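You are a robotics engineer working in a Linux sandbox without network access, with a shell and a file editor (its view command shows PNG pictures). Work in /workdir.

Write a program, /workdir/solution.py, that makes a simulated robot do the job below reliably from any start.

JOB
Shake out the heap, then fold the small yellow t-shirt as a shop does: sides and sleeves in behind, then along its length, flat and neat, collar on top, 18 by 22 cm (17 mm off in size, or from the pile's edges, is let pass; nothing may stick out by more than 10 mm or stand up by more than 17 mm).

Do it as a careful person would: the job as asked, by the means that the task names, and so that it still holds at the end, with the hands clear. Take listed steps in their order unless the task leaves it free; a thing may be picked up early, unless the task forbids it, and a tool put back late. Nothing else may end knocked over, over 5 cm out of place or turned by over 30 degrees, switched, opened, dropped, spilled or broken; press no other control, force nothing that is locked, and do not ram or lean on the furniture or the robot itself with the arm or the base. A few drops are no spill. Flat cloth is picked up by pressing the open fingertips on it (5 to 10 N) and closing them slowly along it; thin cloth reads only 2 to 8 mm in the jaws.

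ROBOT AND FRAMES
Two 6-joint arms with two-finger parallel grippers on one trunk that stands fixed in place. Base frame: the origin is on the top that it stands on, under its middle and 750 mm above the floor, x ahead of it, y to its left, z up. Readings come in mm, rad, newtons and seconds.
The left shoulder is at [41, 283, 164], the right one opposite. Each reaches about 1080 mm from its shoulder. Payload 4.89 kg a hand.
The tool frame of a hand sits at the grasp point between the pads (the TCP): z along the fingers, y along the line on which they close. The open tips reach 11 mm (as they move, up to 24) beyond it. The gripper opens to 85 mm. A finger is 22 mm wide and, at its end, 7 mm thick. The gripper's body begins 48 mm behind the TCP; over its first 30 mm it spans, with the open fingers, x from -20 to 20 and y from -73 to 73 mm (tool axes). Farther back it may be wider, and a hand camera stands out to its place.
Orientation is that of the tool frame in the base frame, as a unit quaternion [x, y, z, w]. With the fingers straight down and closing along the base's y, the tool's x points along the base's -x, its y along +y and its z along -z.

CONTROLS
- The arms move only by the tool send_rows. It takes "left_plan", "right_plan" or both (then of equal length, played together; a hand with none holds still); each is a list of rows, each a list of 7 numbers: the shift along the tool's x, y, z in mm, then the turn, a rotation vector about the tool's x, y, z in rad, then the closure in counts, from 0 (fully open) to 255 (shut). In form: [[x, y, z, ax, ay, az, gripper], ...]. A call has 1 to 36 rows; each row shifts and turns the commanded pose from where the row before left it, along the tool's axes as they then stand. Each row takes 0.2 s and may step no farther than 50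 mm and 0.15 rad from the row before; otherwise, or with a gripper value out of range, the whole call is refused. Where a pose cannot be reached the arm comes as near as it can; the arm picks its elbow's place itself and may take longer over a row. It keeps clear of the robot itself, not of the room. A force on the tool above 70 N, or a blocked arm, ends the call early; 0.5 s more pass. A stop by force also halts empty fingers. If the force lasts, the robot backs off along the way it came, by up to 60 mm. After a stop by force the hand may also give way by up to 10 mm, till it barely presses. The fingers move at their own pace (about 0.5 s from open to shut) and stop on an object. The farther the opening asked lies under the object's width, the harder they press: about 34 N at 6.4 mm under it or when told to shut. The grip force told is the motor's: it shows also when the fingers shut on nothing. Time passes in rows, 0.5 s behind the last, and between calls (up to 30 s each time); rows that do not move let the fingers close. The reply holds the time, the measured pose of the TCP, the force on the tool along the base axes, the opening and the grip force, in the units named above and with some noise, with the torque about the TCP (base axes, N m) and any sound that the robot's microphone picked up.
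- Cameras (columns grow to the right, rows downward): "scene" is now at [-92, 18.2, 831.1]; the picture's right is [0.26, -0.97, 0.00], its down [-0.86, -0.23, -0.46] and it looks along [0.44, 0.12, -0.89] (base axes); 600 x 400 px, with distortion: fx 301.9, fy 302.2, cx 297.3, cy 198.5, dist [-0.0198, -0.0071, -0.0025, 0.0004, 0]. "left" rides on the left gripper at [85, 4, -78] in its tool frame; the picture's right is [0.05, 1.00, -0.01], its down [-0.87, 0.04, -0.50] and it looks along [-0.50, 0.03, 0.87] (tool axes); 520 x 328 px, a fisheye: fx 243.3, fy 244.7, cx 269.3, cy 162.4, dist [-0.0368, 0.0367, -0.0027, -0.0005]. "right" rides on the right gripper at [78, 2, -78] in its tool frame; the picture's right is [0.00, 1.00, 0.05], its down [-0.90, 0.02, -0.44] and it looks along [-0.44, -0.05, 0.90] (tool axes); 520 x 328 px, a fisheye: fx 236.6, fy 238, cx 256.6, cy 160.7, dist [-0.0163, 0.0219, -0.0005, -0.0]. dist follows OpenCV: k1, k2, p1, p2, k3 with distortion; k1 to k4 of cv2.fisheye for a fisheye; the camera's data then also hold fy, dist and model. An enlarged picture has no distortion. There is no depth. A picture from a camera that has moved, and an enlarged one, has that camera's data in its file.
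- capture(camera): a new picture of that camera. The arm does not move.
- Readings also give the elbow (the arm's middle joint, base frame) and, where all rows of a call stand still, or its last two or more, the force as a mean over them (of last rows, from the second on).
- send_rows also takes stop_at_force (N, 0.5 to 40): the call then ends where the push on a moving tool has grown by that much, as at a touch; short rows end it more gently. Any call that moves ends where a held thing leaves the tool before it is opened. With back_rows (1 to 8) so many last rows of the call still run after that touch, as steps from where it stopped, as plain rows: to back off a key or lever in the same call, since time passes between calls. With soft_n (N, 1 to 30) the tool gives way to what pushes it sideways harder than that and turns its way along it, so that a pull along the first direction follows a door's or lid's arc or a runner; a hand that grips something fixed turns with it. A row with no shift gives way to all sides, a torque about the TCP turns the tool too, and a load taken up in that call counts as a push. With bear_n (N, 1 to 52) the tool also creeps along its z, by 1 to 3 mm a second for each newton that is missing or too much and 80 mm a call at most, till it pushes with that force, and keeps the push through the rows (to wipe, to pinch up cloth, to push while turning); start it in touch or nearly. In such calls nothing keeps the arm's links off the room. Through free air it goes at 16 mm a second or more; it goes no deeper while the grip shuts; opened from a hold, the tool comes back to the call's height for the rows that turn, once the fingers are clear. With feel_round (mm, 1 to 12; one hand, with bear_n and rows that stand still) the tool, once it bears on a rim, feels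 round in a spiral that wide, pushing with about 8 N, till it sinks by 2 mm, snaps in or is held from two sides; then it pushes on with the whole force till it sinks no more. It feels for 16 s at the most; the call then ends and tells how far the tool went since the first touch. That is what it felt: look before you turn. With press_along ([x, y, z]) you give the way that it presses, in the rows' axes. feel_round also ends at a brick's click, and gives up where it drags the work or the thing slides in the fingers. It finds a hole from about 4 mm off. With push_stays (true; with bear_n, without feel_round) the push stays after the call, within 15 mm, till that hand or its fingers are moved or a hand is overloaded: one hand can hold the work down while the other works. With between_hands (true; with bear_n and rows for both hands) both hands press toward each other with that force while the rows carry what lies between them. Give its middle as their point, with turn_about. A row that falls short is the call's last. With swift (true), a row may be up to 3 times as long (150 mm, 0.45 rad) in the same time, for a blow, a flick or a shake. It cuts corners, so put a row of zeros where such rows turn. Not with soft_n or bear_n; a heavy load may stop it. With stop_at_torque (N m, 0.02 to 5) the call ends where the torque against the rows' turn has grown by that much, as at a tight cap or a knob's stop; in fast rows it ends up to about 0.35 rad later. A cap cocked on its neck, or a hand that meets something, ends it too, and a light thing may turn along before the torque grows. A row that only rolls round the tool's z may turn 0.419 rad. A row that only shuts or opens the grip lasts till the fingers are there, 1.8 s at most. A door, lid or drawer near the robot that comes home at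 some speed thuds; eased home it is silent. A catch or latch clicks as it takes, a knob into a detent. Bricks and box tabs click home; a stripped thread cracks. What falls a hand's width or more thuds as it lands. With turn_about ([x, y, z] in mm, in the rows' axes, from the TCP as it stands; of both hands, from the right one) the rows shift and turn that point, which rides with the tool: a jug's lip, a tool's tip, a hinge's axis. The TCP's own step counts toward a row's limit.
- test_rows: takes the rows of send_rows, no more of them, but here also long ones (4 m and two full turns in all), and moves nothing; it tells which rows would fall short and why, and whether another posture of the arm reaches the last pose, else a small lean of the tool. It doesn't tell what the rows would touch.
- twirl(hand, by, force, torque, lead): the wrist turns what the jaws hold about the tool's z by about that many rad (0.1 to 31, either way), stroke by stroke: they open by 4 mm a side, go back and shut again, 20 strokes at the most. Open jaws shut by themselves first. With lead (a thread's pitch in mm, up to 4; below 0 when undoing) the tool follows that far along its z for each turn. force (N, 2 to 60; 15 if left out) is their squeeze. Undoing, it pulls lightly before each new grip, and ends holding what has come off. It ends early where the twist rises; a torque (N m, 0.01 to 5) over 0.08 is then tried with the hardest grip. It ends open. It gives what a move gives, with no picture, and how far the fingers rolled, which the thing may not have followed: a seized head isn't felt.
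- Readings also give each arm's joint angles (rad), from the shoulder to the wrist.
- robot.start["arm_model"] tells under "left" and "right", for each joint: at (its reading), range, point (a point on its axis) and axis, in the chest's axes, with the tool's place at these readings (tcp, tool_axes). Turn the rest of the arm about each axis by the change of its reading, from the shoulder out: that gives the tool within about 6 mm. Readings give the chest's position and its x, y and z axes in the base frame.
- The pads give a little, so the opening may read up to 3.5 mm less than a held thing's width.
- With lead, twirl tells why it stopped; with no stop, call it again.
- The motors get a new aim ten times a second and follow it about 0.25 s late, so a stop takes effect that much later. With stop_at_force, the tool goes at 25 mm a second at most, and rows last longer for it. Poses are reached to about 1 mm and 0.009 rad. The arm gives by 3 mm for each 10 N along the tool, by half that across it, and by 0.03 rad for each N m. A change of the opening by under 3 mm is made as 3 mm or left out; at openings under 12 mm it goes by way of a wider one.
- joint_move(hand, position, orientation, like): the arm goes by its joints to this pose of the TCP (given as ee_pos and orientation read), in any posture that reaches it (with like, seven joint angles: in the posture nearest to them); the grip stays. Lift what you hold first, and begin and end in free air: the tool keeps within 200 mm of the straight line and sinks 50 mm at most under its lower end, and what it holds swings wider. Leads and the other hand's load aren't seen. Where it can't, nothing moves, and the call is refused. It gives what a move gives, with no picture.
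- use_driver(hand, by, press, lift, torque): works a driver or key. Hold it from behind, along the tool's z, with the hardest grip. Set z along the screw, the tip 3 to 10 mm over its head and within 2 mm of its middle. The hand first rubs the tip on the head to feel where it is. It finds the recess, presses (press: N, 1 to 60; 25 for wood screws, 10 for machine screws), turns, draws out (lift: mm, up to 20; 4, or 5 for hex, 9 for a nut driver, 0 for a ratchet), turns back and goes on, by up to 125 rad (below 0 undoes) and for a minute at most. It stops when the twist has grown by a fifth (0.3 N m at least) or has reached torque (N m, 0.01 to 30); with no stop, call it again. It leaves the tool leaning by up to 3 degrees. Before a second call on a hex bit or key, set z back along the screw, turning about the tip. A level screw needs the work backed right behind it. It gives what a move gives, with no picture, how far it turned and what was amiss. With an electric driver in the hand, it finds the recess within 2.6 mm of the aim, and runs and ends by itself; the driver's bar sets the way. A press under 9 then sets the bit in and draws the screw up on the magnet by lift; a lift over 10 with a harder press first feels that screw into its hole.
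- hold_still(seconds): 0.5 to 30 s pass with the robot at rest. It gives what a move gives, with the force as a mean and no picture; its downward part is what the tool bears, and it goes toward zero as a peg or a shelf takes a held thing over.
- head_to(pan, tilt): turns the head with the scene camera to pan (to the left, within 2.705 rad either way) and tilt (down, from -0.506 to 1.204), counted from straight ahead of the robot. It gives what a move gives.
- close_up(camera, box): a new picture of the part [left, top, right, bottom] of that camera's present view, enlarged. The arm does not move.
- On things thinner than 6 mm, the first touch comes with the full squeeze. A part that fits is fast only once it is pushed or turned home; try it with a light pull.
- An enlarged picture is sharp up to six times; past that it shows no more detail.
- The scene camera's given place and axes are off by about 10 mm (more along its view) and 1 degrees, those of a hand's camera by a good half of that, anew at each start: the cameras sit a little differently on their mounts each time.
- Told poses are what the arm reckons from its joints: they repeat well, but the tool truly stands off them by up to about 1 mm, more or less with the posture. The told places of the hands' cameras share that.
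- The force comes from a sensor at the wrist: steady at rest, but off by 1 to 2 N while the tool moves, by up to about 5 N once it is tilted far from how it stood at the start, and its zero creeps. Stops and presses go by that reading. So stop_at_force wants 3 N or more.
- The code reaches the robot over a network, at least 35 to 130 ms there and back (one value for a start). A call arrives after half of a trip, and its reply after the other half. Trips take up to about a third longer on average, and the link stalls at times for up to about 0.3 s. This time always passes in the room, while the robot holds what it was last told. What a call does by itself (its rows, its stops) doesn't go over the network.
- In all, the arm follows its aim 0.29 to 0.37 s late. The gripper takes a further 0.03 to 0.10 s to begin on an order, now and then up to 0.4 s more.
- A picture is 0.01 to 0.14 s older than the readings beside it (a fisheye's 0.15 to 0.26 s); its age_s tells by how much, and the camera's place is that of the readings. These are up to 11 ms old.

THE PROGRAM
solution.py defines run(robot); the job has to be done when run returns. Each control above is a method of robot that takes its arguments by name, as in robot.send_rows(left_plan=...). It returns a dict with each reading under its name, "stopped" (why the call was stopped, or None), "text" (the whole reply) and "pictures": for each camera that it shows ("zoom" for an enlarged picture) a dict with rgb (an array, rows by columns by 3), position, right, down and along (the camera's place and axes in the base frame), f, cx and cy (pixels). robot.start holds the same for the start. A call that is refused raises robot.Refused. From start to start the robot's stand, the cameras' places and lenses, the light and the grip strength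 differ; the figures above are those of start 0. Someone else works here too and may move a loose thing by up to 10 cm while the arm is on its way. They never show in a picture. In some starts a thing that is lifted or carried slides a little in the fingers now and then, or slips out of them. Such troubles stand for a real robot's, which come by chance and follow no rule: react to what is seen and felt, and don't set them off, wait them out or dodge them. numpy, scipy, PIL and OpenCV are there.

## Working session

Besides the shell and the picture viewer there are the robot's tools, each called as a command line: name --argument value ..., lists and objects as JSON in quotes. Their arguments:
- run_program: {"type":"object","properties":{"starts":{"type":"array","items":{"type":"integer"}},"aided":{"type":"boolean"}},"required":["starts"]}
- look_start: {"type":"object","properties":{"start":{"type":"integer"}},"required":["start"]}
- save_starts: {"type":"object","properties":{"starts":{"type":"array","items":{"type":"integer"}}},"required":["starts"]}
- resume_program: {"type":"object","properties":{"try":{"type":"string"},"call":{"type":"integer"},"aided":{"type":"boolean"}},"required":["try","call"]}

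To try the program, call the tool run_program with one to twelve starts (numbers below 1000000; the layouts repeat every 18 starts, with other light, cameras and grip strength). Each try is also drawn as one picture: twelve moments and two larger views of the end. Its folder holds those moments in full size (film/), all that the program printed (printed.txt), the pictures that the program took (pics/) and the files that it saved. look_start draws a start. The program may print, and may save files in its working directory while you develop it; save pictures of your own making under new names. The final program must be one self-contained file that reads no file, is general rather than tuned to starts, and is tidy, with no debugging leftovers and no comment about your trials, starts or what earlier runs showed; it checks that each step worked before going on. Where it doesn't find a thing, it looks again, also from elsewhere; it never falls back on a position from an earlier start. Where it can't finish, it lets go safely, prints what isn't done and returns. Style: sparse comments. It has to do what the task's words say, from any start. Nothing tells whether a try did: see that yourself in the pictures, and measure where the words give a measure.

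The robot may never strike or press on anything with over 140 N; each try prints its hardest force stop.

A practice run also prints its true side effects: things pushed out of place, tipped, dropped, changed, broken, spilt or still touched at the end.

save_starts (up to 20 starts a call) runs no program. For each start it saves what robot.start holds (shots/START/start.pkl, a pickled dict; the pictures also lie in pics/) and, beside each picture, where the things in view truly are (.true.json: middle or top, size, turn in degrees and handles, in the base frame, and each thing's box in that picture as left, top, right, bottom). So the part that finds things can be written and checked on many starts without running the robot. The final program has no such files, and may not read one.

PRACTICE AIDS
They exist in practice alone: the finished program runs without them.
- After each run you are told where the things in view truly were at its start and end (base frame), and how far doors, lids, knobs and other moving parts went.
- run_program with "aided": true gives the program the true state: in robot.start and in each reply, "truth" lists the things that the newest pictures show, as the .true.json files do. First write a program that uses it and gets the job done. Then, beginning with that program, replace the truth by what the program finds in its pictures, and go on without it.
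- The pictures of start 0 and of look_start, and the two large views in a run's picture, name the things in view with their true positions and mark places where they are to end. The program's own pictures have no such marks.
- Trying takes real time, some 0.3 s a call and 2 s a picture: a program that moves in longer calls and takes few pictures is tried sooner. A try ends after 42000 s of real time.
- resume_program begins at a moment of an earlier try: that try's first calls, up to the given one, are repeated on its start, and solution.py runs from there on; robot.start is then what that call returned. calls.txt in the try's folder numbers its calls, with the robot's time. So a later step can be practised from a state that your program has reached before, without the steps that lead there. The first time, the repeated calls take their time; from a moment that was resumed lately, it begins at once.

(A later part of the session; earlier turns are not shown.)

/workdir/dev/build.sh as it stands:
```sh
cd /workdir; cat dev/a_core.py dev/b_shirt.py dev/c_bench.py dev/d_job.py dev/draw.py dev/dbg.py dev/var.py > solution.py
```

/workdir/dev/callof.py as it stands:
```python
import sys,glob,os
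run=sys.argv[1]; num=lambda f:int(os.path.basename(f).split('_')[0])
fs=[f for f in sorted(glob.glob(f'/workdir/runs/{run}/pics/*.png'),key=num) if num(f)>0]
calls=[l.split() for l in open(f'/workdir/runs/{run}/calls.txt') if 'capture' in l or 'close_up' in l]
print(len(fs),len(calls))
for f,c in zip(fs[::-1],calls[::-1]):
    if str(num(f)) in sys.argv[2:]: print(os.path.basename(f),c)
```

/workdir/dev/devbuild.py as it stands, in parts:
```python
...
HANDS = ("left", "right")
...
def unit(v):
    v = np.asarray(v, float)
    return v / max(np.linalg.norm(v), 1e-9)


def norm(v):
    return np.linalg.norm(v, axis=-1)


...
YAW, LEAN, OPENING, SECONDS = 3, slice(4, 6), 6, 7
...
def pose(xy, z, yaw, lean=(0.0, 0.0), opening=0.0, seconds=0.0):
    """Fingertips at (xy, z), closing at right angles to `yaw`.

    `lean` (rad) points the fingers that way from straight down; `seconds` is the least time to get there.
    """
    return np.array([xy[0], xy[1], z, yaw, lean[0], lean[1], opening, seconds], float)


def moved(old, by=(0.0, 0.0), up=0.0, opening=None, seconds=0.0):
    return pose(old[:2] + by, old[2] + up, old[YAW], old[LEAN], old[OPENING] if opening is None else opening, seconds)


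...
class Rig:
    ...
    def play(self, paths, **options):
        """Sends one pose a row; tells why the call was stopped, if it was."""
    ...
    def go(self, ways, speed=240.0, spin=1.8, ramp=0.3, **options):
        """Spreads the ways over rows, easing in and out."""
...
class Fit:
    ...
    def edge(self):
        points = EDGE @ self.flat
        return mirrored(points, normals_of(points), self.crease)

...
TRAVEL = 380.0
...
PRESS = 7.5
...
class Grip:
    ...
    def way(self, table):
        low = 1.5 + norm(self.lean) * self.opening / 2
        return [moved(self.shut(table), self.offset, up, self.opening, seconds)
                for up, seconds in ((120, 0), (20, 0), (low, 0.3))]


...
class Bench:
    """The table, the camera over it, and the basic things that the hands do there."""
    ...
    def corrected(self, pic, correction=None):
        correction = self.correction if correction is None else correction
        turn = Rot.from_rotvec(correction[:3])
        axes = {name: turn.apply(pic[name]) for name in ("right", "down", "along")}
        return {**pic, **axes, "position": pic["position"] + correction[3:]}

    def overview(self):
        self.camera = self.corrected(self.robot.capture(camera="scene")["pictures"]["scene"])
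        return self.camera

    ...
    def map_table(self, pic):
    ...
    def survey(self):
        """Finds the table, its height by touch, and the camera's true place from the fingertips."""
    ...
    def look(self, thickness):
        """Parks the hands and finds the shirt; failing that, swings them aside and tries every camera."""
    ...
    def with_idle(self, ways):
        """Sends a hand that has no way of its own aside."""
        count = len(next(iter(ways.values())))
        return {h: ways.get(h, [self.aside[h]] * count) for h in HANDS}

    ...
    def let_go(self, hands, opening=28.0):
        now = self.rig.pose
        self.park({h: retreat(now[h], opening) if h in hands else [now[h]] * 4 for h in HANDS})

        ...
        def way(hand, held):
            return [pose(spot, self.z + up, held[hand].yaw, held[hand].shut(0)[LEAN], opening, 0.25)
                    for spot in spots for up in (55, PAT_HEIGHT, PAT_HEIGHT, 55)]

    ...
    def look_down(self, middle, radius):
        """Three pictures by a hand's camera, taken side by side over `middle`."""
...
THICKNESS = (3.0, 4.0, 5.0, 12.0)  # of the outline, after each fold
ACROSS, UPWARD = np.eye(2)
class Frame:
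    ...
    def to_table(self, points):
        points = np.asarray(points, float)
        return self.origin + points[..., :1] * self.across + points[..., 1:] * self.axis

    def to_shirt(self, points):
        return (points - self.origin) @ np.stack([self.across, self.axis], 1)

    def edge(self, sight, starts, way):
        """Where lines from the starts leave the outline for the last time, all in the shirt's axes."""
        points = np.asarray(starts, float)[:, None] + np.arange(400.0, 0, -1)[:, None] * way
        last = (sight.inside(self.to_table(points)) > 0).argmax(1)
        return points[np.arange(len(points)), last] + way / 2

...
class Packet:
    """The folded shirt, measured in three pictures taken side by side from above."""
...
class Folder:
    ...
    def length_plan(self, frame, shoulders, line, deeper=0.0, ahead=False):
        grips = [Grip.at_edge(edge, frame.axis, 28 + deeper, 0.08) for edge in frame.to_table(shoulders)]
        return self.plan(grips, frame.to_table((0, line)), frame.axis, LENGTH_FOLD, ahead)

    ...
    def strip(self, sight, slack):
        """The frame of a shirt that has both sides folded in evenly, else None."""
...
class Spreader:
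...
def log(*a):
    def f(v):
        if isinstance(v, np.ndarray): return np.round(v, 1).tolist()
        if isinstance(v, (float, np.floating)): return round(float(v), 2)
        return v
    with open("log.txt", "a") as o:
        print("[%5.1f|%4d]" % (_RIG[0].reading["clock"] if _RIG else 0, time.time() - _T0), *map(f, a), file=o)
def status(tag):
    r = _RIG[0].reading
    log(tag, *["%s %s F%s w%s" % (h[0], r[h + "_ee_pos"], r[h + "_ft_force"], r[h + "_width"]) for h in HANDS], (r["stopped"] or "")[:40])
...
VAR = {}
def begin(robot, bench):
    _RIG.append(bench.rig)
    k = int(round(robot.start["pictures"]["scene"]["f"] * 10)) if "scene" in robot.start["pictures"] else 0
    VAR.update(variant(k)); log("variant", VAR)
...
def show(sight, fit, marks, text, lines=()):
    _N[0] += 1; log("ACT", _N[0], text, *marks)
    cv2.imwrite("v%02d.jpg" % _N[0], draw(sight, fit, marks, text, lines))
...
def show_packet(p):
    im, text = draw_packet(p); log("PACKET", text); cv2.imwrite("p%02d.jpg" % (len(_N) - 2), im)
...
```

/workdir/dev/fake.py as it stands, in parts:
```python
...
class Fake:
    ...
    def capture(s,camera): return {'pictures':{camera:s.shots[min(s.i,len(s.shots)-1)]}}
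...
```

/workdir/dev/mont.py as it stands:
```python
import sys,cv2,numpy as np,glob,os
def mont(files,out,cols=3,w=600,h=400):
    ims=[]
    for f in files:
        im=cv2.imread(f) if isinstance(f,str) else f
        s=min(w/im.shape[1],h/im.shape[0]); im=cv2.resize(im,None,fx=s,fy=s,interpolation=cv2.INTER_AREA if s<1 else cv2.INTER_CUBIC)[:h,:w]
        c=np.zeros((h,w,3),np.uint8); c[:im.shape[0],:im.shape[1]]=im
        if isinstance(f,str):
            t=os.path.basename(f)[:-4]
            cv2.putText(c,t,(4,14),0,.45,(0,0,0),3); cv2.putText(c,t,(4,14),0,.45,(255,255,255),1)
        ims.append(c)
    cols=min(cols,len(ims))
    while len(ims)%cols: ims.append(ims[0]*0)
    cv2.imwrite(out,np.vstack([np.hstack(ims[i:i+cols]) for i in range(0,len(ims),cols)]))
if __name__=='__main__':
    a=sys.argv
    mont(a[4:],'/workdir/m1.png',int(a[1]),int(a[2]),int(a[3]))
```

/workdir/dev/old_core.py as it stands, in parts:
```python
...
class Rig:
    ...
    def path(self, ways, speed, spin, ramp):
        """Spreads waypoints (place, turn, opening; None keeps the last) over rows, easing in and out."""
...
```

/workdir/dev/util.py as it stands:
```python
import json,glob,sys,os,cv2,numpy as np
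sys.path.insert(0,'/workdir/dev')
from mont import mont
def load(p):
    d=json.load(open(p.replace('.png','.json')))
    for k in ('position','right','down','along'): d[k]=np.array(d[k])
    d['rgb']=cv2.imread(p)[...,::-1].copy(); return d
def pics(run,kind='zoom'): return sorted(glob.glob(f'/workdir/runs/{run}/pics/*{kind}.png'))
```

View /workdir/m1.png

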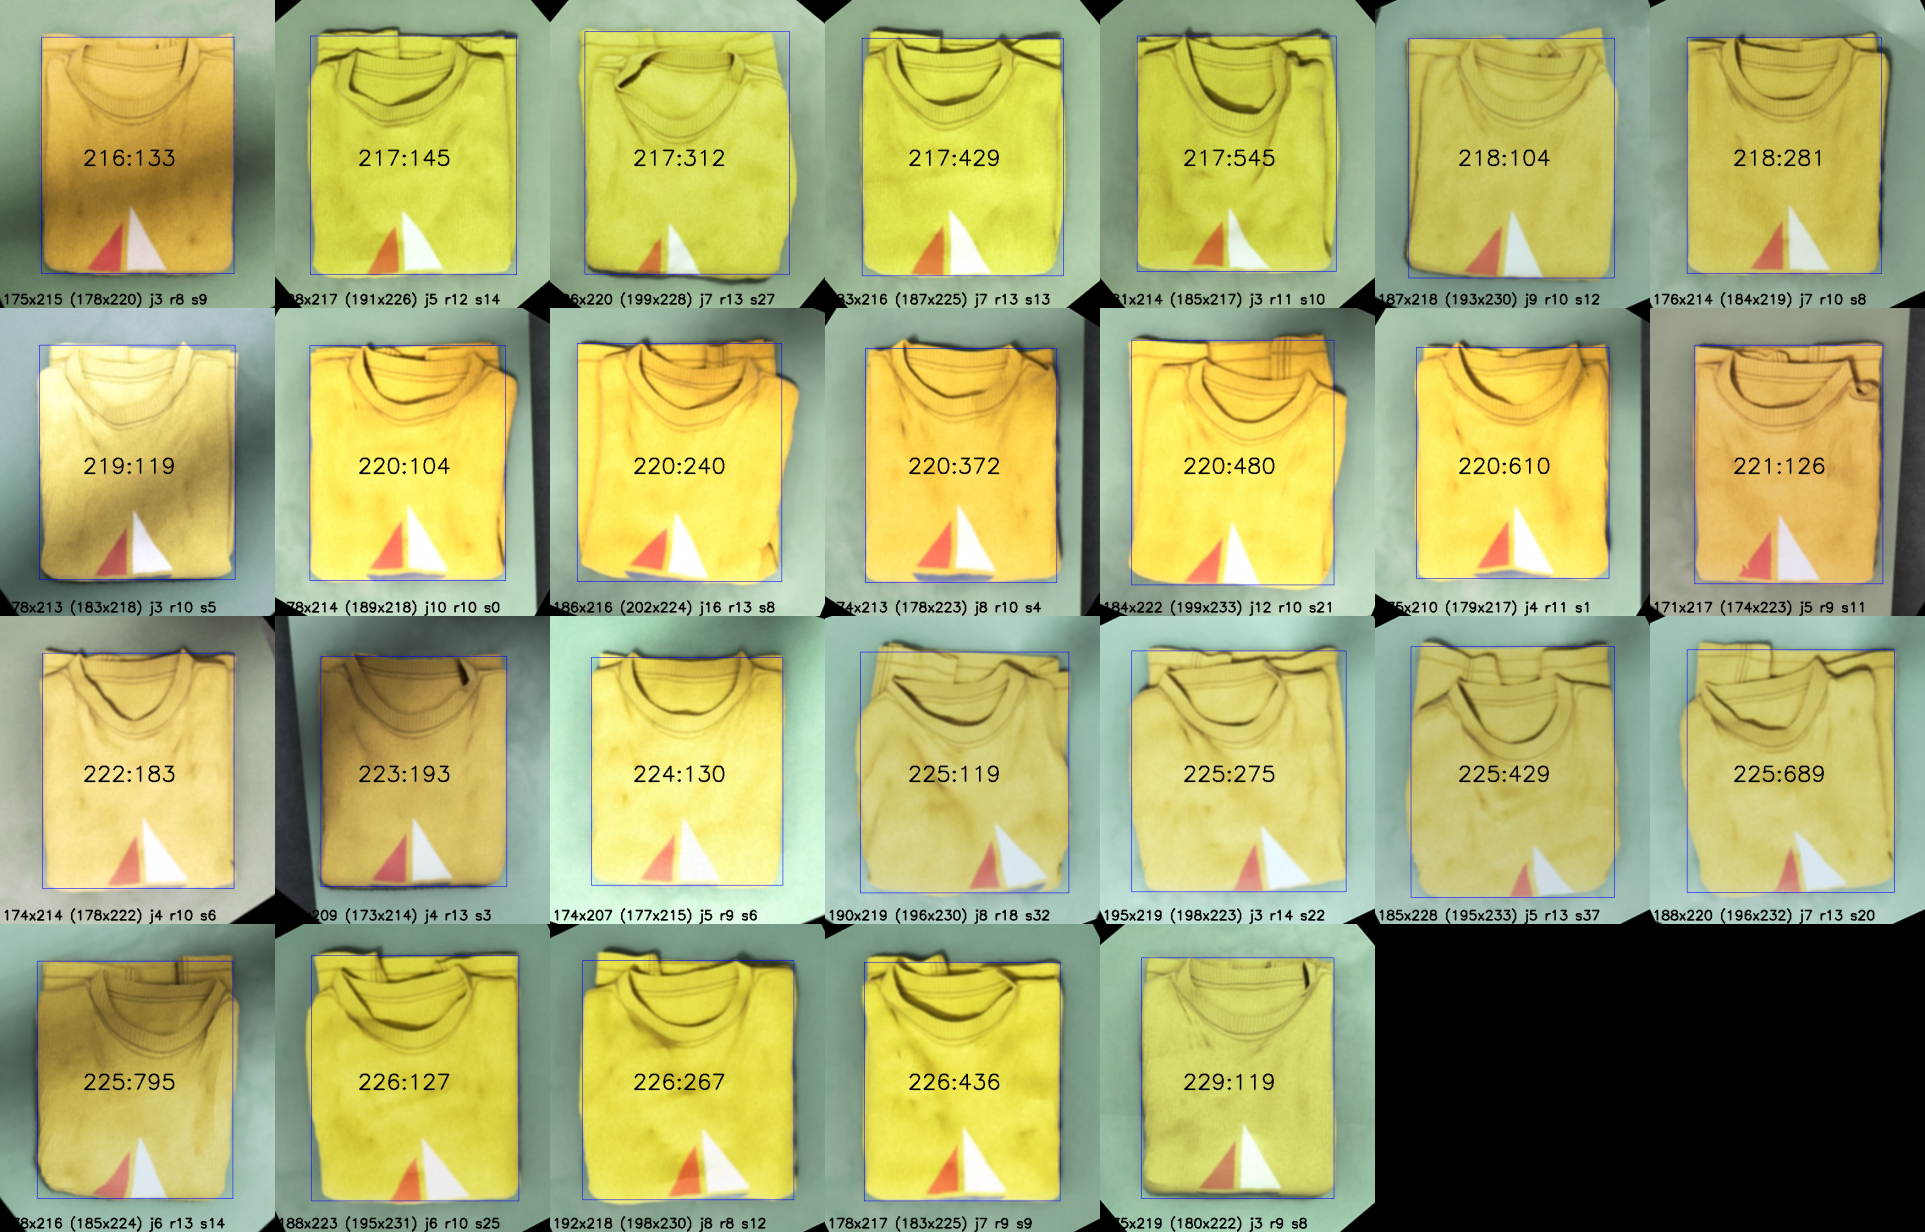

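```bash
cd /workdir && cp dev/var.py dev/old/var_std.py && cat > dev/var.py <<'E'
def variant(k):
    return dict(snap=1, side=0, redo=0, k=k)
def run(robot):
    bench = Bench(robot); begin(robot, bench)
    bench.survey()
    print("STATE", VAR["k"], round(bench.z, 2), np.round(bench.correction, 5).tolist())
    s = bench.look(3)
E
sh dev/build.sh; for r in 217 218 220 225 226; do echo $r; python - <<E
import glob,os
num=lambda f:int(os.path.basename(f).split('_')[0])
fs=[os.path.basename(f) for f in sorted(glob.glob('/workdir/runs/024_start$r/pics/*.png'),key=num)]
print(' '.join(f[:-4] for f in fs[:110]))
E
done; sed -n 75,112p runs/024_start225/calls.txt
```

```text
217
000_scene 000_left 000_right 003_scene 004_scene 006_zoom 007_zoom 008_scene 010_zoom 011_zoom 019_scene 020_zoom 022_scene 033_scene 034_zoom 036_scene 048_scene 049_zoom 051_scene 058_zoom 062_scene 063_zoom 065_scene 072_zoom 076_scene 077_zoom 079_scene 086_zoom 090_scene 091_zoom 093_scene 100_zoom 104_scene 105_zoom 107_scene 114_zoom 117_scene 118_zoom 120_scene 126_scene 127_zoom 129_scene 135_scene 136_zoom 142_scene 143_zoom 145_left 146_zoom 148_zoom 150_zoom 156_scene 157_zoom 159_left 160_zoom 162_zoom 164_zoom 170_scene 171_zoom 173_left 174_zoom 176_zoom 178_zoom 180_scene 181_zoom 183_scene 192_scene 193_zoom 195_scene 204_scene 205_zoom 207_scene 217_scene 218_zoom 220_scene 226_zoom 230_scene 231_zoom 233_scene 239_zoom 242_scene 243_zoom 245_scene 249_scene 250_zoom 252_scene 259_zoom 263_scene 264_zoom 266_scene 272_zoom 275_scene 276_zoom 278_scene 284_zoom 287_scene 288_zoom 290_scene 295_scene 296_zoom 298_scene 303_scene 304_zoom 309_scene 310_zoom 312_left 313_zoom 315_zoom 317_zoom 322_scene 323_zoom
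218
000_scene 000_left 000_right 003_scene 004_scene 006_zoom 007_zoom 008_scene 010_zoom 011_zoom 019_scene 020_zoom 022_scene 033_scene 034_zoom 036_scene 048_scene 049_zoom 051_scene 058_zoom 062_scene 063_zoom 065_scene 072_zoom 076_scene 077_zoom 079_scene 085_scene 086_zoom 088_scene 094_scene 095_zoom 101_scene 102_zoom 104_right 105_zoom 107_zoom 109_zoom 117_scene 118_zoom 120_right 121_zoom 123_zoom 125_zoom 127_scene 128_zoom 130_scene 139_scene 140_zoom 142_scene 152_scene 153_zoom 155_scene 161_zoom 165_scene 166_zoom 168_scene 174_zoom 178_scene 179_zoom 181_scene 191_scene 192_zoom 194_scene 200_zoom 204_scene 205_zoom 207_scene 214_zoom 218_scene 219_zoom 221_scene 227_zoom 231_scene 232_zoom 234_scene 240_zoom 244_scene 245_zoom 247_scene 253_zoom 256_scene 257_zoom 259_scene 264_scene 265_zoom 267_scene 272_scene 273_zoom 278_scene 279_zoom 281_left 282_zoom 284_zoom 286_zoom 291_scene 292_zoom 294_left 295_zoom 297_zoom 299_zoom 304_scene 305_zoom 307_left 308_zoom 310_zoom 312_zoom
220
000_scene 000_left 000_right 003_scene 004_scene 006_zoom 007_zoom 008_scene 010_zoom 011_zoom 019_scene 020_zoom 022_scene 033_scene 034_zoom 036_scene 048_scene 049_zoom 051_scene 058_zoom 062_scene 063_zoom 065_scene 072_zoom 076_scene 077_zoom 079_scene 085_scene 086_zoom 088_scene 094_scene 095_zoom 101_scene 102_zoom 104_left 105_zoom 107_zoom 109_zoom 116_scene 117_zoom 119_left 120_zoom 122_zoom 124_zoom 130_scene 131_zoom 133_left 134_zoom 136_zoom 138_zoom 140_scene 141_zoom 143_scene 152_scene 153_zoom 155_scene 164_scene 165_zoom 167_scene 176_scene 177_zoom 179_scene 189_scene 190_zoom 192_scene 198_zoom 202_scene 203_zoom 205_scene 211_zoom 215_scene 216_zoom 218_scene 223_scene 224_zoom 226_scene 231_scene 232_zoom 237_scene 238_zoom 240_left 241_zoom 243_zoom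 245_zoom 252_scene 253_zoom 255_left 256_zoom 258_zoom 260_zoom 265_scene 266_zoom 268_left 269_zoom 271_zoom 273_zoom 275_scene 276_zoom 278_scene 286_scene 287_zoom 289_scene 298_scene 299_zoom 301_scene 307_zoom 310_scene 311_zoom 313_scene 319_zoom
225
000_scene 000_left 000_right 003_scene 004_scene 006_zoom 007_zoom 008_scene 010_zoom 011_zoom 019_scene 020_zoom 022_scene 033_scene 034_zoom 036_scene 048_scene 049_zoom 051_scene 063_scene 064_zoom 066_scene 073_zoom 077_scene 078_zoom 080_scene 087_zoom 091_scene 092_zoom 094_scene 100_scene 101_zoom 103_scene 109_scene 110_zoom 116_scene 117_zoom 119_left 120_zoom 122_zoom 124_zoom 130_scene 131_zoom 133_left 134_zoom 136_zoom 138_zoom 144_scene 145_zoom 147_left 148_zoom 150_zoom 152_zoom 154_scene 155_zoom 157_scene 166_scene 167_zoom 169_scene 178_scene 179_zoom 181_scene 191_scene 192_zoom 194_scene 204_scene 205_zoom 207_scene 213_zoom 217_scene 218_zoom 220_scene 226_zoom 229_scene 230_zoom 232_scene 237_scene 238_zoom 240_scene 244_scene 245_zoom 247_scene 251_scene 252_zoom 254_scene 258_scene 259_zoom 261_scene 266_scene 267_zoom 272_scene 273_zoom 275_left 276_zoom 278_zoom 280_zoom 285_scene 286_zoom 288_left 289_zoom 291_zoom 293_zoom 298_scene 299_zoom 301_left 302_zoom 304_zoom 306_zoom 308_scene 309_zoom
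226
000_scene 000_left 000_right 003_scene 004_scene 006_zoom 007_zoom 008_scene 010_zoom 011_zoom 019_scene 020_zoom 022_scene 033_scene 034_zoom 036_scene 048_scene 049_zoom 051_scene 056_scene 057_zoom 059_scene 066_zoom 070_scene 071_zoom 074_scene 081_zoom 085_scene 086_zoom 088_scene 095_zoom 099_scene 100_zoom 102_scene 108_scene 109_zoom 111_scene 117_scene 118_zoom 124_scene 125_zoom 127_left 128_zoom 130_zoom 132_zoom 138_scene 139_zoom 141_left 142_zoom 144_zoom 146_zoom 148_scene 149_zoom 151_scene 160_scene 161_zoom 163_scene 173_scene 174_zoom 176_scene 185_scene 186_zoom 188_scene 197_scene 198_zoom 200_scene 210_scene 211_zoom 213_scene 219_zoom 223_scene 224_zoom 226_scene 232_zoom 235_scene 236_zoom 238_scene 243_scene 244_zoom 246_scene 250_scene 251_zoom 253_scene 258_scene 259_zoom 264_scene 265_zoom 267_left 268_zoom 270_zoom 272_zoom 277_scene 278_zoom 280_left 281_zoom 283_zoom 285_zoom 290_scene 291_zoom 293_left 294_zoom 296_zoom 298_zoom 300_scene 301_zoom 303_scene 311_scene 312_zoom 314_scene 322_scene
75 133.0 s send_rows
76 133.0 s capture
77 133.1 s close_up
78 135.6 s send_rows
79 135.7 s capture
80 137.6 s send_rows
81 139.9 s send_rows
82 143.0 s send_rows
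83 146.0 s send_rows
84 146.1 s capture
85 146.2 s close_up
86 148.9 s send_rows
87 148.9 s capture
88 150.7 s send_rows
89 153.6 s send_rows
90 157.7 s send_rows
91 161.0 s send_rows
92 161.0 s capture
93 161.1 s close_up
94 163.3 s send_rows
95 171.2 s send_rows
96 175.7 s send_rows
97 177.8 s send_rows
98 177.9 s capture
99 178.0 s close_up
100 180.2 s send_rows
101 180.3 s capture
102 180.4 s close_up
103 182.0 s send_rows
104 182.0 s close_up
105 183.6 s send_rows
106 183.6 s close_up
107 185.5 s send_rows
108 189.4 s send_rows
109 195.1 s send_rows
110 197.9 s send_rows
111 197.9 s capture
112 198.0 s close_up
```

run_program --starts '[217,218,220,225,226]' --aided true

```text
start 217: the program ran to its end; ended at 19 s after 18 calls; force stops 0; side effects: none; picture: runs/025_start217/film.png
truly, at the start (base frame, mm): small yellow t-shirt middle [262.0, 23.0, 33.0], its own corners (two of the hem, then the upper outer ends) [[321.0, 12.0, -1.0], [270.0, 0.0, 11.0], [210.0, 85.0, -2.0], [273.0, -64.0, 3.0]], the middle of its top edge [184.0, 32.0, -1.0], 18% lying open
truly, at the end (base frame, mm): small yellow t-shirt middle [262.0, 23.0, 33.0], its own corners (two of the hem, then the upper outer ends) [[321.0, 12.0, -1.0], [270.0, 0.0, 11.0], [210.0, 85.0, -2.0], [273.0, -64.0, 3.0]], the middle of its top edge [184.0, 32.0, -1.0], 18% lying open
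STATE 2942 -2.4 [-0.02184, -0.01197, -0.004, -7.55143, 11.69506, 2.82489]

start 218: the program ran to its end; ended at 21 s after 18 calls; force stops 0; side effects: none; picture: runs/025_start218/film.png
truly, at the start (base frame, mm): small yellow t-shirt middle [384.0, 10.0, 27.0], its own corners (two of the hem, then the upper outer ends) [[448.0, -37.0, -4.0], [387.0, 2.0, -4.0], [410.0, 117.0, -4.0], [376.0, -84.0, -4.0]], the middle of its top edge [335.0, 81.0, 0.0], 21% lying open
truly, at the end (base frame, mm): small yellow t-shirt middle [384.0, 10.0, 27.0], its own corners (two of the hem, then the upper outer ends) [[448.0, -37.0, -4.0], [387.0, 2.0, -4.0], [410.0, 117.0, -4.0], [376.0, -84.0, -4.0]], the middle of its top edge [335.0, 81.0, 0.0], 21% lying open
STATE 2864 -5.1 [0.00293, -0.00058, -0.00222, 10.73056, -4.68149, -12.18325]

start 220: the program ran to its end; ended at 20 s after 18 calls; force stops 0; side effects: none; picture: runs/025_start220/film.png
truly, at the start (base frame, mm): small yellow t-shirt middle [380.0, -68.0, 33.0], its own corners (two of the hem, then the upper outer ends) [[361.0, 9.0, -2.0], [381.0, -71.0, 13.0], [313.0, -100.0, 23.0], [438.0, -88.0, -2.0]], the middle of its top edge [282.0, -81.0, 1.0], 15% lying open
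truly, at the end (base frame, mm): small yellow t-shirt middle [380.0, -68.0, 33.0], its own corners (two of the hem, then the upper outer ends) [[361.0, 9.0, -2.0], [381.0, -71.0, 13.0], [313.0, -100.0, 23.0], [438.0, -88.0, -2.0]], the middle of its top edge [282.0, -81.0, 1.0], 15% lying open
STATE 2484 -3.55 [-0.01441, -0.00911, 0.00849, -4.64191, -8.1972, -8.32147]

start 225: the program ran to its end; ended at 20 s after 18 calls; force stops 0; side effects: none; picture: runs/025_start225/film.png
truly, at the start (base frame, mm): small yellow t-shirt middle [420.0, 11.0, 25.0], its own corners (two of the hem, then the upper outer ends) [[497.0, 19.0, -3.0], [438.0, 34.0, -3.0], [376.0, 88.0, -3.0], [469.0, -80.0, -4.0]], the middle of its top edge [327.0, 19.0, 1.0], 21% lying open
truly, at the end (base frame, mm): small yellow t-shirt middle [420.0, 11.0, 25.0], its own corners (two of the hem, then the upper outer ends) [[497.0, 19.0, -3.0], [438.0, 34.0, -3.0], [376.0, 88.0, -3.0], [469.0, -80.0, -4.0]], the middle of its top edge [327.0, 19.0, 1.0], 21% lying open
STATE 2462 -4.7 [-0.0033, -0.01445, -0.00144, 7.67892, 4.49854, 1.10414]

start 226: the program ran to its end; ended at 20 s after 18 calls; force stops 0; side effects: none; picture: runs/025_start226/film.png
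truly, at the start (base frame, mm): small yellow t-shirt middle [280.0, 56.0, 22.0], its own corners (two of the hem, then the upper outer ends) [[238.0, 84.0, -2.0], [215.0, 54.0, -2.0], [261.0, -51.0, -2.0], [187.0, 127.0, -2.0]], the middle of its top edge [313.0, 16.0, -2.0], 21% lying open
truly, at the end (base frame, mm): small yellow t-shirt middle [280.0, 56.0, 22.0], its own corners (two of the hem, then the upper outer ends) [[238.0, 84.0, -2.0], [215.0, 54.0, -2.0], [261.0, -51.0, -2.0], [187.0, 127.0, -2.0]], the middle of its top edge [313.0, 16.0, -2.0], 21% lying open
STATE 2363 -3.45 [-0.01092, -0.01447, 0.00768, 0.3413, -2.64281, -6.38833]
```

```bash
cd /workdir && for a in "217 126 295" "218 85" "220 85 223" "225 100 237" "226 108 243"; do set -- $a; r=$1; shift; echo $r; python dev/callof.py 024_start$r $@; done
cat > dev/var.py <<'E'
STATES = {2942: (-2.4, [-0.02184, -0.01197, -0.004, -7.55143, 11.69506, 2.82489], (0.6, 0.8)),
          2864: (-5.1, [0.00293, -0.00058, -0.00222, 10.73056, -4.68149, -12.18325], (-0.4, -0.9)),
          2484: (-3.55, [-0.01441, -0.00911, 0.00849, -4.64191, -8.1972, -8.32147], (-0.5, 0.9)),
          2462: (-4.7, [-0.0033, -0.01445, -0.00144, 7.67892, 4.49854, 1.10414], (0.3, 0.9)),
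          2363: (-3.45, [-0.01092, -0.01447, 0.00768, 0.3413, -2.64281, -6.38833], (0.5, 0.9))}
def variant(k):
    return dict(snap=0, side=0, redo=0, k=k)
def restore(robot):
    bench = Bench(robot); begin(robot, bench)
    pic = bench.overview()
    bench.z, c, axis = STATES[int(round(pic["f"] * 10))]
    bench.correction = np.array(c)
    bench.map_table(bench.corrected(pic))
    folder = Folder(bench); folder.axis = -unit(axis)
    return bench, folder
def peek(bench, tag, sight):
    status(tag)
    bench.overview()
    pics = {h: bench.robot.capture(camera=h)["pictures"][h] for h in HANDS}
    pickle.dump(dict(pics=pics, pose=bench.rig.pose, reading={k: v for k, v in bench.rig.reading.items() if k != "pictures"}), open("peek_%s.pkl" % tag, "wb"))
def run(robot):
    bench, folder = restore(robot)
    rig = bench.rig
    sight = bench.look(THICKNESS[2])
    frame = folder.strip(sight, 1.5)
    log("frame", frame.origin, frame.axis * 100)
    top = frame.to_shirt(sight.ring)[:, 1].max()
    shoulders = frame.edge(sight, [(68, 250), (-68, 250)], UPWARD)
    log("top", top, shoulders, "nape", frame.to_table(frame.edge(sight, [(0, 250)], UPWARD)))
    _, held, ways = folder.length_plan(frame, shoulders, top / 2)
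    show(sight, None, [g.spot for g in held.values()] + [w[-1][:2] for w in ways.values()], "fold %.1f %s" % (norm(ways["left"][-1][LEAN]), [g.tilt for g in held.values()]))
    rig.go(bench.with_idle({h: g.way(bench.z)[:1] for h, g in held.items()}), TRAVEL)
    rig.go({h: g.way(bench.z)[1:] for h, g in held.items()}, TRAVEL)
    peek(bench, "down", sight)
    shut = [0, 0, 0, 0.2, 0.4, 0.6, 0.8, 1]
    rig.play({h: [moved(rig.pose[h], -s * g.offset, opening=(1 - s) * g.opening) for s in shut] for h, g in held.items()}, bear_n=PRESS)
    peek(bench, "pinched", sight)
    rig.go(ways, 170)
    peek(bench, "folded", sight)
    bench.let_go(held)
    sight = bench.look(THICKNESS[-1])
    packet = Packet(bench.look_down(sight.middle, Packet.RADIUS), sight, -frame.axis, bench.z)
    show_packet(packet); print(packet)
E
sh dev/build.sh
```

```text
217
203 203
295_scene.png ['268', '495.1', 's', 'capture']
126_scene.png ['108', '200.6', 's', 'capture']
218
104 104
085_scene.png ['72', '128.6', 's', 'capture']
220
225 225
223_scene.png ['199', '372.6', 's', 'capture']
085_scene.png ['72', '127.4', 's', 'capture']
225
288 288
237_scene.png ['212', '378.8', 's', 'capture']
100_scene.png ['84', '146.1', 's', 'capture']
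226
147 147
243_scene.png ['217', '406.8', 's', 'capture']
108_scene.png ['91', '166.0', 's', 'capture']
```

resume_program --try "024_start225" --call 83 --aided true

```text
start 225: the program ran to its end; ended at 168 s after 27 calls; force stops 0; side effects: none; picture: runs/026_start225/film.png
truly, at the start (base frame, mm): small yellow t-shirt middle [420.0, 11.0, 25.0], its own corners (two of the hem, then the upper outer ends) [[497.0, 19.0, -3.0], [438.0, 34.0, -3.0], [376.0, 88.0, -3.0], [469.0, -80.0, -4.0]], the middle of its top edge [327.0, 19.0, 1.0], 21% lying open
truly, at the end (base frame, mm): small yellow t-shirt middle [437.0, 51.0, 13.0], its own corners (two of the hem, then the upper outer ends) [[418.0, 190.0, 12.0], [537.0, 132.0, 3.0], [388.0, 78.0, 27.0], [401.0, -1.0, 5.0]], the middle of its top edge [465.0, 145.0, 12.0], 27% lying open
the folded shirt measures 189 by 218 mm, its top layer is 31 mm off, and cloth sticks out by 12 mm and stands up by 35 mm at most
```

```bash
cd /workdir; cat runs/026_start225/log.txt; ls runs/026_start225 runs/026_start225/pics; cat > dev/pe.py <<'E'
import sys; sys.path.insert(0,'/workdir/dev')
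from util import *
import pickle
d='/workdir/runs/'+sys.argv[1]
ims=[]
for h in ('left','right'):
  for t in ('down','pinched','folded'):
    ims.append(pickle.load(open(f'{d}/peek_{t}.pkl','rb'))['pics'][h]['rgb'][...,::-1].copy())
a=np.vstack([np.hstack(ims[:3]),np.hstack(ims[3:])])
v=cv2.imread(sorted(glob.glob(d+'/v*.jpg'))[-1]); p=cv2.imread(sorted(glob.glob(d+'/p0*.jpg'))[-1])
b=np.zeros((580,1600,3),np.uint8); b[:580,:580]=v; b[:560,580:1580]=p
cv2.imwrite('/workdir/m1.png',np.vstack([a,b[:,:1560]]))
E
python dev/pe.py 026_start225
```

```text
[146.0| 684] variant {'snap': 0, 'side': 0, 'redo': 0, 'k': 0}
[146.0| 687] truth [[422,193,13],[538,135,2],[308,-106,10],[399,-117,11]] [321,-214,3] 0.49 top 31.0 [403.0, -39.0, 6.0] 
[146.0| 687] strip [86, 88, 90, 91, 92, 91, 92, 92, 91, 91, 87, 87, 87, 86, 85, 85, 88, 87, 86, 86, 88, 88, 86] [-89, -87, -88, -89, -89, -89, -87, -88, -89, -89, -91, -90, -93, -90, -93, -95, -92, -88, -86, -84, -82, -80, -77] [5, 6, 5, 5, 4, 3, 3, 1, 0, -3, -2]
[146.0| 687] frame [488.2, 167.3] [-35.4, -93.5]
[146.0| 687] top 433.5 [[68.0, 413.5], [-68.0, 419.5]] nape [[340.5, -223.2]]
[146.0| 687] ACT 1 fold 0.4 [0.2, 0.2] [288.2, -169.2] [413.3, -222.9] [405.5, 140.8] [534.8, 98.4]
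[150.7| 695] down l [276.4, -184.4, 24.9] F[-0.9, 0.2, 0.1] w36.4 r [411.5, -241.9, 24.0] F[-0.7, 0.7, 1.0] w36.0 
[153.1| 718] pinched l [283.2, -170.7, 24.1] F[-1.6, -2.1, 7.1] w3.2 r [417.3, -226.1, 22.1] F[-1.9, -3.0, 7.9] w6.5 
[157.2| 763] folded l [402.8, 152.1, 32.0] F[-1.6, -0.4, 2.9] w2.7 r [540.6, 104.2, 33.7] F[0.9, 0.9, -0.1] w3.2 
[160.8| 782] truth [[418,190,12],[537,132,3],[388,78,27],[401,-1,5]] [465,145,12] 0.27 top 57.0 [437.0, 51.0, 13.0] 
[168.3| 791] PACKET 189x218 (201x231) j12 r35 s31
runs/026_start225:
calls.txt
film
film.png
log.txt
look01.pkl
look02.pkl
p01.jpg
peek_down.pkl
peek_folded.pkl
peek_pinched.pkl
pics
printed.txt
relief01.pkl
solution.py
v01.jpg

runs/026_start225/pics:
107_scene.json
107_scene.png
108_scene.json
108_scene.png
109_zoom.json
109_zoom.png
112_scene.json
112_scene.png
113_left.json
113_left.png
114_right.json
114_right.png
116_scene.json
116_scene.png
117_left.json
117_left.png
118_right.json
118_right.png
120_scene.json
120_scene.png
121_left.json
121_left.png
122_right.json
122_right.png
124_scene.json
124_scene.png
125_zoom.json
125_zoom.png
127_left.json
127_left.png
128_zoom.json
128_zoom.png
130_zoom.json
130_zoom.png
132_zoom.json
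132_zoom.png
```

View /workdir/m1.png

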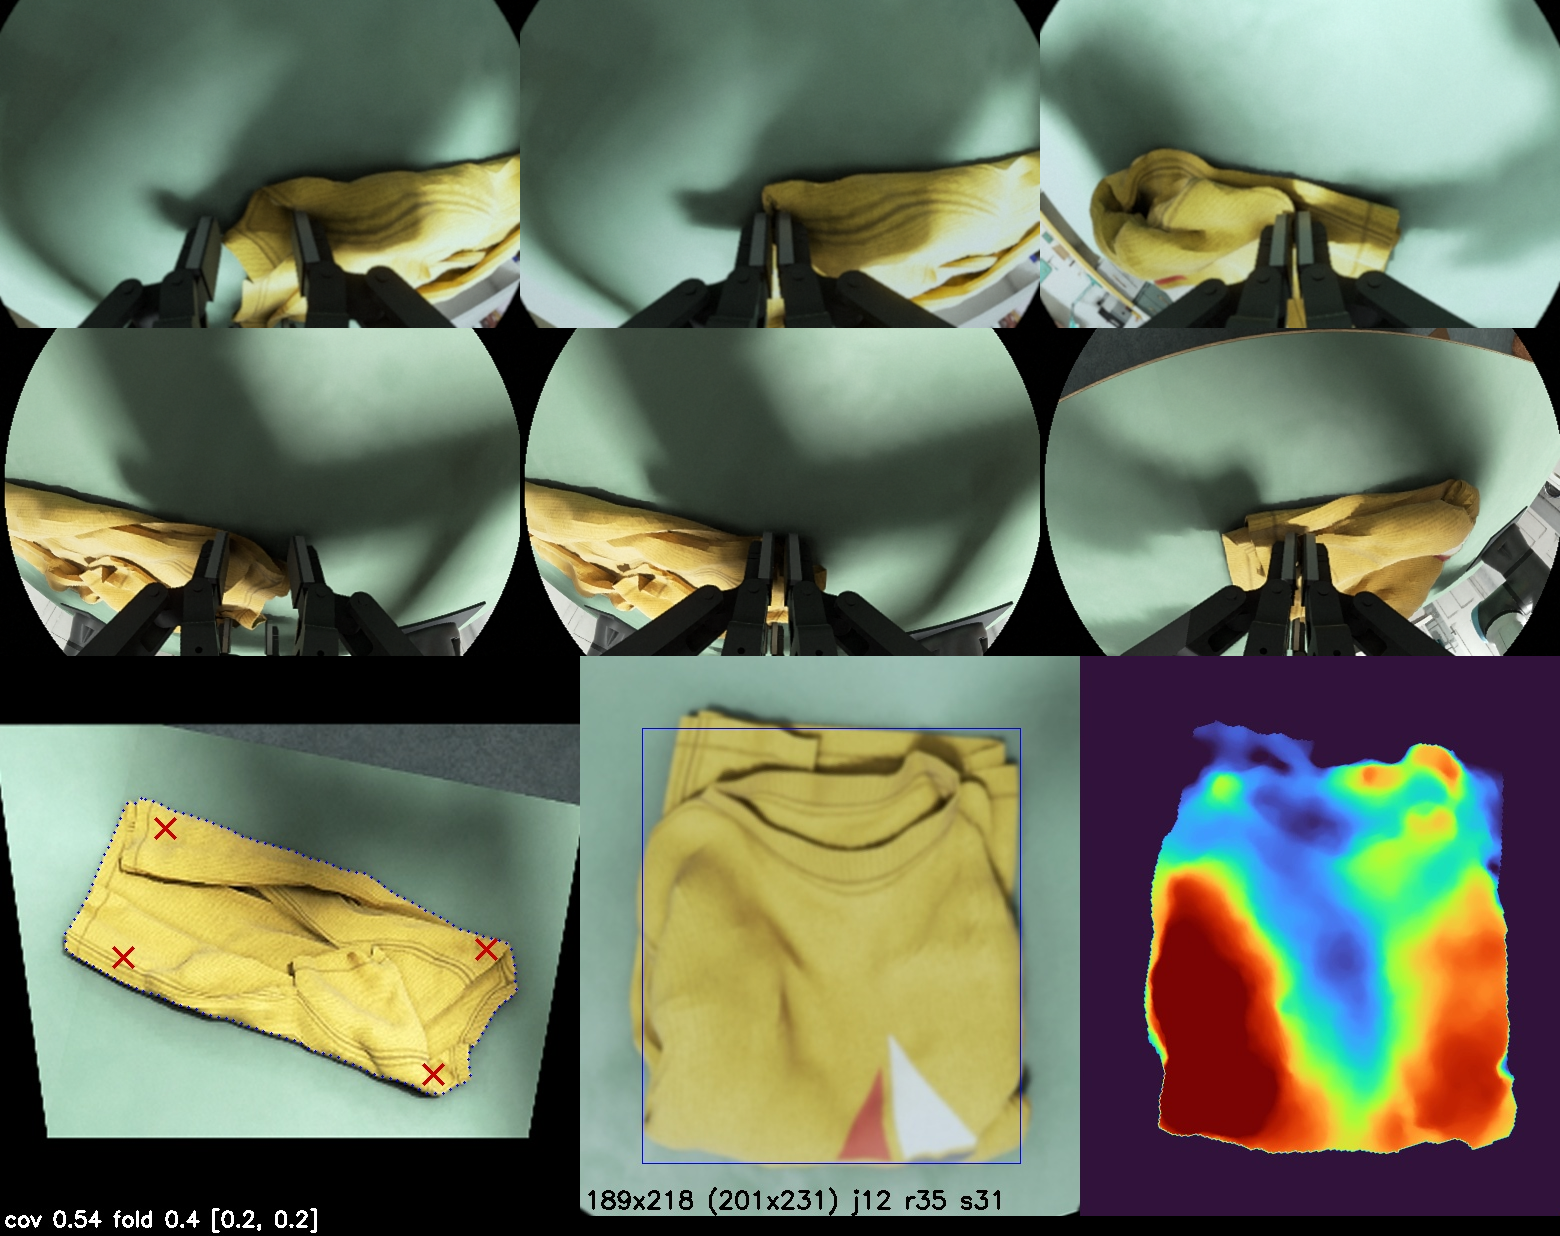

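```bash
cd /workdir && ls runs | cut -d_ -f1 | uniq -c | tr '\n' ' '; echo; grep -h -A14 "ACT.*'hem', 'yoke'" runs/023_start*/log.txt | cut -c1-260 | head -60; cat dev/pk.py
```

```text
      1 002       1 003      12 004       4 006       1 007       1 008       6 009       6 010       6 011      10 012      12 013       1 014       1 015      12 016      12 017      12 023      12 024       5 025       1 026 
[117.2|1672] ACT 5 ('hem', 'yoke', 1) [422.0, 376.0] [200.0, 60.0]
[120.6|1676] astray 0.0
[122.4|1690] down l [424.1, 379.4, 19.3] F[-0.7, -0.4, 7.4] w40.4 r [201.8, 62.5, 20.1] F[-0.7, -1.1, 6.2] w38.4 
[125.4|1757] pinched l [421.7, 375.0, 21.1] F[1.4, 1.0, 6.3] w4.0 r [199.7, 59.8, 21.7] F[2.0, 1.2, 7.3] w4.4 
[128.5|1822] span 386.19 385.0
[129.6|1844] stretched l [261.2, 193.8, 376.9] F[0.4, -1.2, 0.3] w4.0 r [260.8, -191.7, 375.2] F[-0.1, 0.5, -0.4] w4.0 
[131.7|1890] front 0
[131.7|1890] last lay -1 True [189.2, 292.4] 338.95 0.87 [-0.5, 0.4] [452.7, 71.2] 5.95 0.87 [-0.5, 0.4]
[136.8|2000] laid l [587.3, 208.2, 21.7] F[-0.8, -0.1, -1.0] w4.0 r [340.0, -87.9, 21.1] F[-1.1, 2.0, 0.7] w4.0 
[140.6|2024] look 1 0.82 104.86
[140.6|2024] half 104.86 crease [4, 3, 2, 0, -2, -2, -1, 2, 0, 0, -2, -3, -3, -4, -2, -1, -3, -2, 0, 2, 2, 3, 3] body [151, 151, 152, 153, 153, 153, 153, 155, 155, 155, 156, 156] hem [-1, -1, -2, -2, -1, -1, -1, 0, 0, 0, 0, 0, 0, 1] 250.96 439.8
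[140.6|2024] errors [3.6, 1.1, 2.5, 1.7, 1.4]
[140.6|2024] ACT 6 fold 0.8 [-0.2, 0.4] [168.6, 55.2] [291.7, 345.7] [228.8, 4.0] [495.8, 172.1]
[143.4|2027] astray 0.0
[145.2|2043] down l [284.3, 364.8, 22.5] F[0.0, -0.6, 1.3] w38.4 r [159.5, 67.4, 21.3] F[-1.4, -1.7, 6.9] w34.0 
--
[408.6|5748] ACT 15 ('hem', 'yoke', 1) [412.0, 362.0] [218.0, 52.0]
[411.2|5752] astray 0.0
[413.9|5793] down l [413.3, 365.3, 19.7] F[-0.5, 0.3, 5.3] w39.2 r [220.4, 55.1, 20.6] F[0.7, 0.0, 7.9] w38.4 
[416.2|5862] pinched l [412.0, 361.6, 21.3] F[2.1, 0.1, 8.4] w4.4 r [218.1, 51.9, 22.2] F[1.1, 1.8, 7.8] w3.6 
[419.4|5935] span 365.7 385.0
[420.5|5952] stretched l [258.9, 193.7, 375.9] F[-0.1, -0.5, 0.5] w4.0 r [260.4, -190.2, 376.5] F[0.2, 0.4, -0.7] w3.6 
[422.6|5993] front 0
[422.6|5993] last lay -1 True [189.2, 292.4] 338.95 0.87 [-0.5, 0.4] [452.7, 71.2] 5.95 0.87 [-0.5, 0.4]
[428.7|6120] laid l [585.9, 208.4, 21.5] F[-1.0, 0.8, -1.6] w4.0 r [340.0, -86.7, 23.0] F[-0.7, 2.3, 0.9] w3.6 
[432.6|6144] look 1 0.82 121.81
[432.6|6144] half 121.81 crease [2, 5, 5, 2, -1, -1, -3, -4, -4, -4, -3, -1, -1, 0, 0, 0, 0, 0, 1, 1, 1, 2, 4] body [152, 153, 155, 155, 155, 155, 156, 157, 157, 157, 157, 159] hem [-3, -4, -2, -1, -1, 0, 6, 5, 4, 3, 2, 3, 5, 1] 243.95 441.88
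[432.6|6144] errors [4.5, 0.1, 3.5, 4.6, 0.2]
[432.6|6144] ACT 16 fold 0.8 [0.0, 0.4] [167.7, 48.9] [290.3, 331.9] [232.2, 2.8] [485.1, 169.2]
[435.8|6148] astray 0.0
[437.6|6165] down l [281.3, 351.3, 22.1] F[-0.8, -2.0, 8.4] w38.8 r [156.1, 57.4, 20.1] F[-0.8, -0.9, 7.8] w34.4 
--
[ 89.4|1338] ACT 4 ('hem', 'yoke', 1) [66.0, 162.0] [334.0, -104.0]
[ 94.3|1343] astray 0.0
[ 96.8|1375] down l [67.5, 161.3, 19.5] F[-1.3, 1.5, 9.6] w40.2 r [330.9, -100.8, 18.2] F[-0.9, 0.2, 5.6] w38.6 
[ 99.1|1429] pinched l [71.4, 157.5, 21.2] F[0.3, 0.0, 2.0] w3.1 r [334.1, -103.8, 20.4] F[0.0, 0.8, 2.8] w3.1 
[102.9|1522] span 377.6 385.0
[104.0|1543] stretched l [267.4, 193.0, 374.3] F[-0.1, -0.5, -0.2] w3.1 r [272.3, -191.1, 373.2] F[-0.7, 1.2, 0.0] w3.1 
[107.0|1598] front 0
[107.0|1598] last lay -1 True [77.6, 29.7] 337.3 1.57 [-0.3, 0.0] [421.6, 29.7] 4.3 1.57 [-0.7, 0.0]
[111.3|1687] laid l [436.5, 224.2, 22.3] F[-2.0, 0.2, 0.6] w3.1 r [437.4, -162.9, 18.7] F[-0.1, -1.9, -0.5] w3.1 
[114.3|1715] look 1 0.8 118.24
[114.3|1715] half 118.24 crease [2, 3, 3, 1, -1, 0, -2, -2, -2, -1, -1, -1, -1, -1, 0, 0, -2, -2, -1, 1, 1, 3, 3] body [149, 150, 152, 154, 154, 153, 153, 153, 153, 153, 154, 156] hem [-1, 0, 1, 0, 0, 0, -1, 0, -1, -1, 0, -2, 0, 0] 240.7 438.88
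[114.3|1715] errors [2.7, 1.6, 3.5, 1.7, 3.8]
[114.3|1715] ACT 5 fold 0.7 [-0.2, 0.0] [224.8, 224.5] [133.1, -69.4] [297.7, 222.3] [380.4, -73.1]
[116.9|1718] astray 0.0
[118.7|1734] down l [209.5, 221.2, 19.6] F[0.0, 0.5, 4.1] w32.0 r [115.8, -70.0, 18.0] F[-0.9, -0.6, 6.3] w39.4 
--
[144.5|2071] ACT 6 ('hem', 'yoke', 1) [240.0, 222.0] [244.0, -162.0]
[148.7|2075] astray 0.0
[150.6|2087] down l [240.6, 222.4, 22.7] F[-0.4, 0.0, 3.0] w39.1 r [244.0, -157.8, 20.9] F[-0.5, 0.2, 3.5] w38.8 
[153.0|2139] pinched l [240.4, 216.7, 23.7] F[1.7, -2.2, 13.7] w3.1 r [244.2, -162.1, 22.0] F[-6.7, -1.8, 33.0] w3.7 
[155.8|2196] span 384.02 385.0
[156.9|2216] stretched l [282.5, 191.2, 376.1] F[-0.2, -0.8, -0.1] w3.1 r [279.6, -192.8, 376.6] F[-0.5, 0.6, -0.6] w3.7 
[159.2|2260] front 0
[159.2|2260] last lay -1 True [77.6, 45.7] 340.15 1.57 [-0.6, 0.0] [421.6, 45.7] 7.15 1.57 [-0.7, 0.0]
[163.7|2353] laid l [437.3, 239.6, 22.8] F[0.4, -0.2, 1.8] w3.1 r [437.2, -147.9, 22.9] F[-3.0, 0.0, -1.9] w3.7 
[167.6|2389] look 1 0.84 87.07
[167.6|2389] half 87.07 crease [3, 3, 3, 3, -1, -3, -3, -3, -3, -3, -2, -2, -2, -2, -2, -2, 0, 2, 0, 1, 1, 3, 5] body [167, 166, 166, 166, 166, 166, 166, 166, 166, 166, 167, 167] hem [-4, -2, -2, 0, 2, 2, 2, 2, 2, 2, 2, 2, 2, 3] 251.12 443.84
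[167.6|2389] errors [4.5, 6.3, 0.5, 3.3, 0.1]
import sys,glob,re
sys.path.insert(0,'/workdir/dev')
from mont import mont
import cv2
ims=[]
for d in sorted(glob.glob(f'/workdir/runs/{sys.argv[1]}_start*'),key=lambda d:int(d.split('start')[-1])):
    n=d.split('start')[-1]; o=[]; top=z=None
    if sys.argv[2:] and n not in sys.argv[2:]: continue
    for l in open(d+'/log.txt'):
        if '] survey' in l: z=float(re.search(r'survey \[(\S+?)[,\]]',l).group(1))
        if '] truth' in l: top=float(re.search(r'top (\S+)',l).group(1))
        if 'PACKET' in l: o.append(l.split('PACKET')[1].strip()+(' T%.0f'%(top-z) if top else ''))
    print(n,' | '.join(o))
    for f in sorted(glob.glob(d+'/p??.jpg'))[0 if sys.argv[2:] else -1:]:
        im=cv2.imread(f); cv2.putText(im,n,(510,40),0,1.3,(255,255,255),3); ims.append(im)
mont(ims,'/workdir/m1.png',3,640,358)
```

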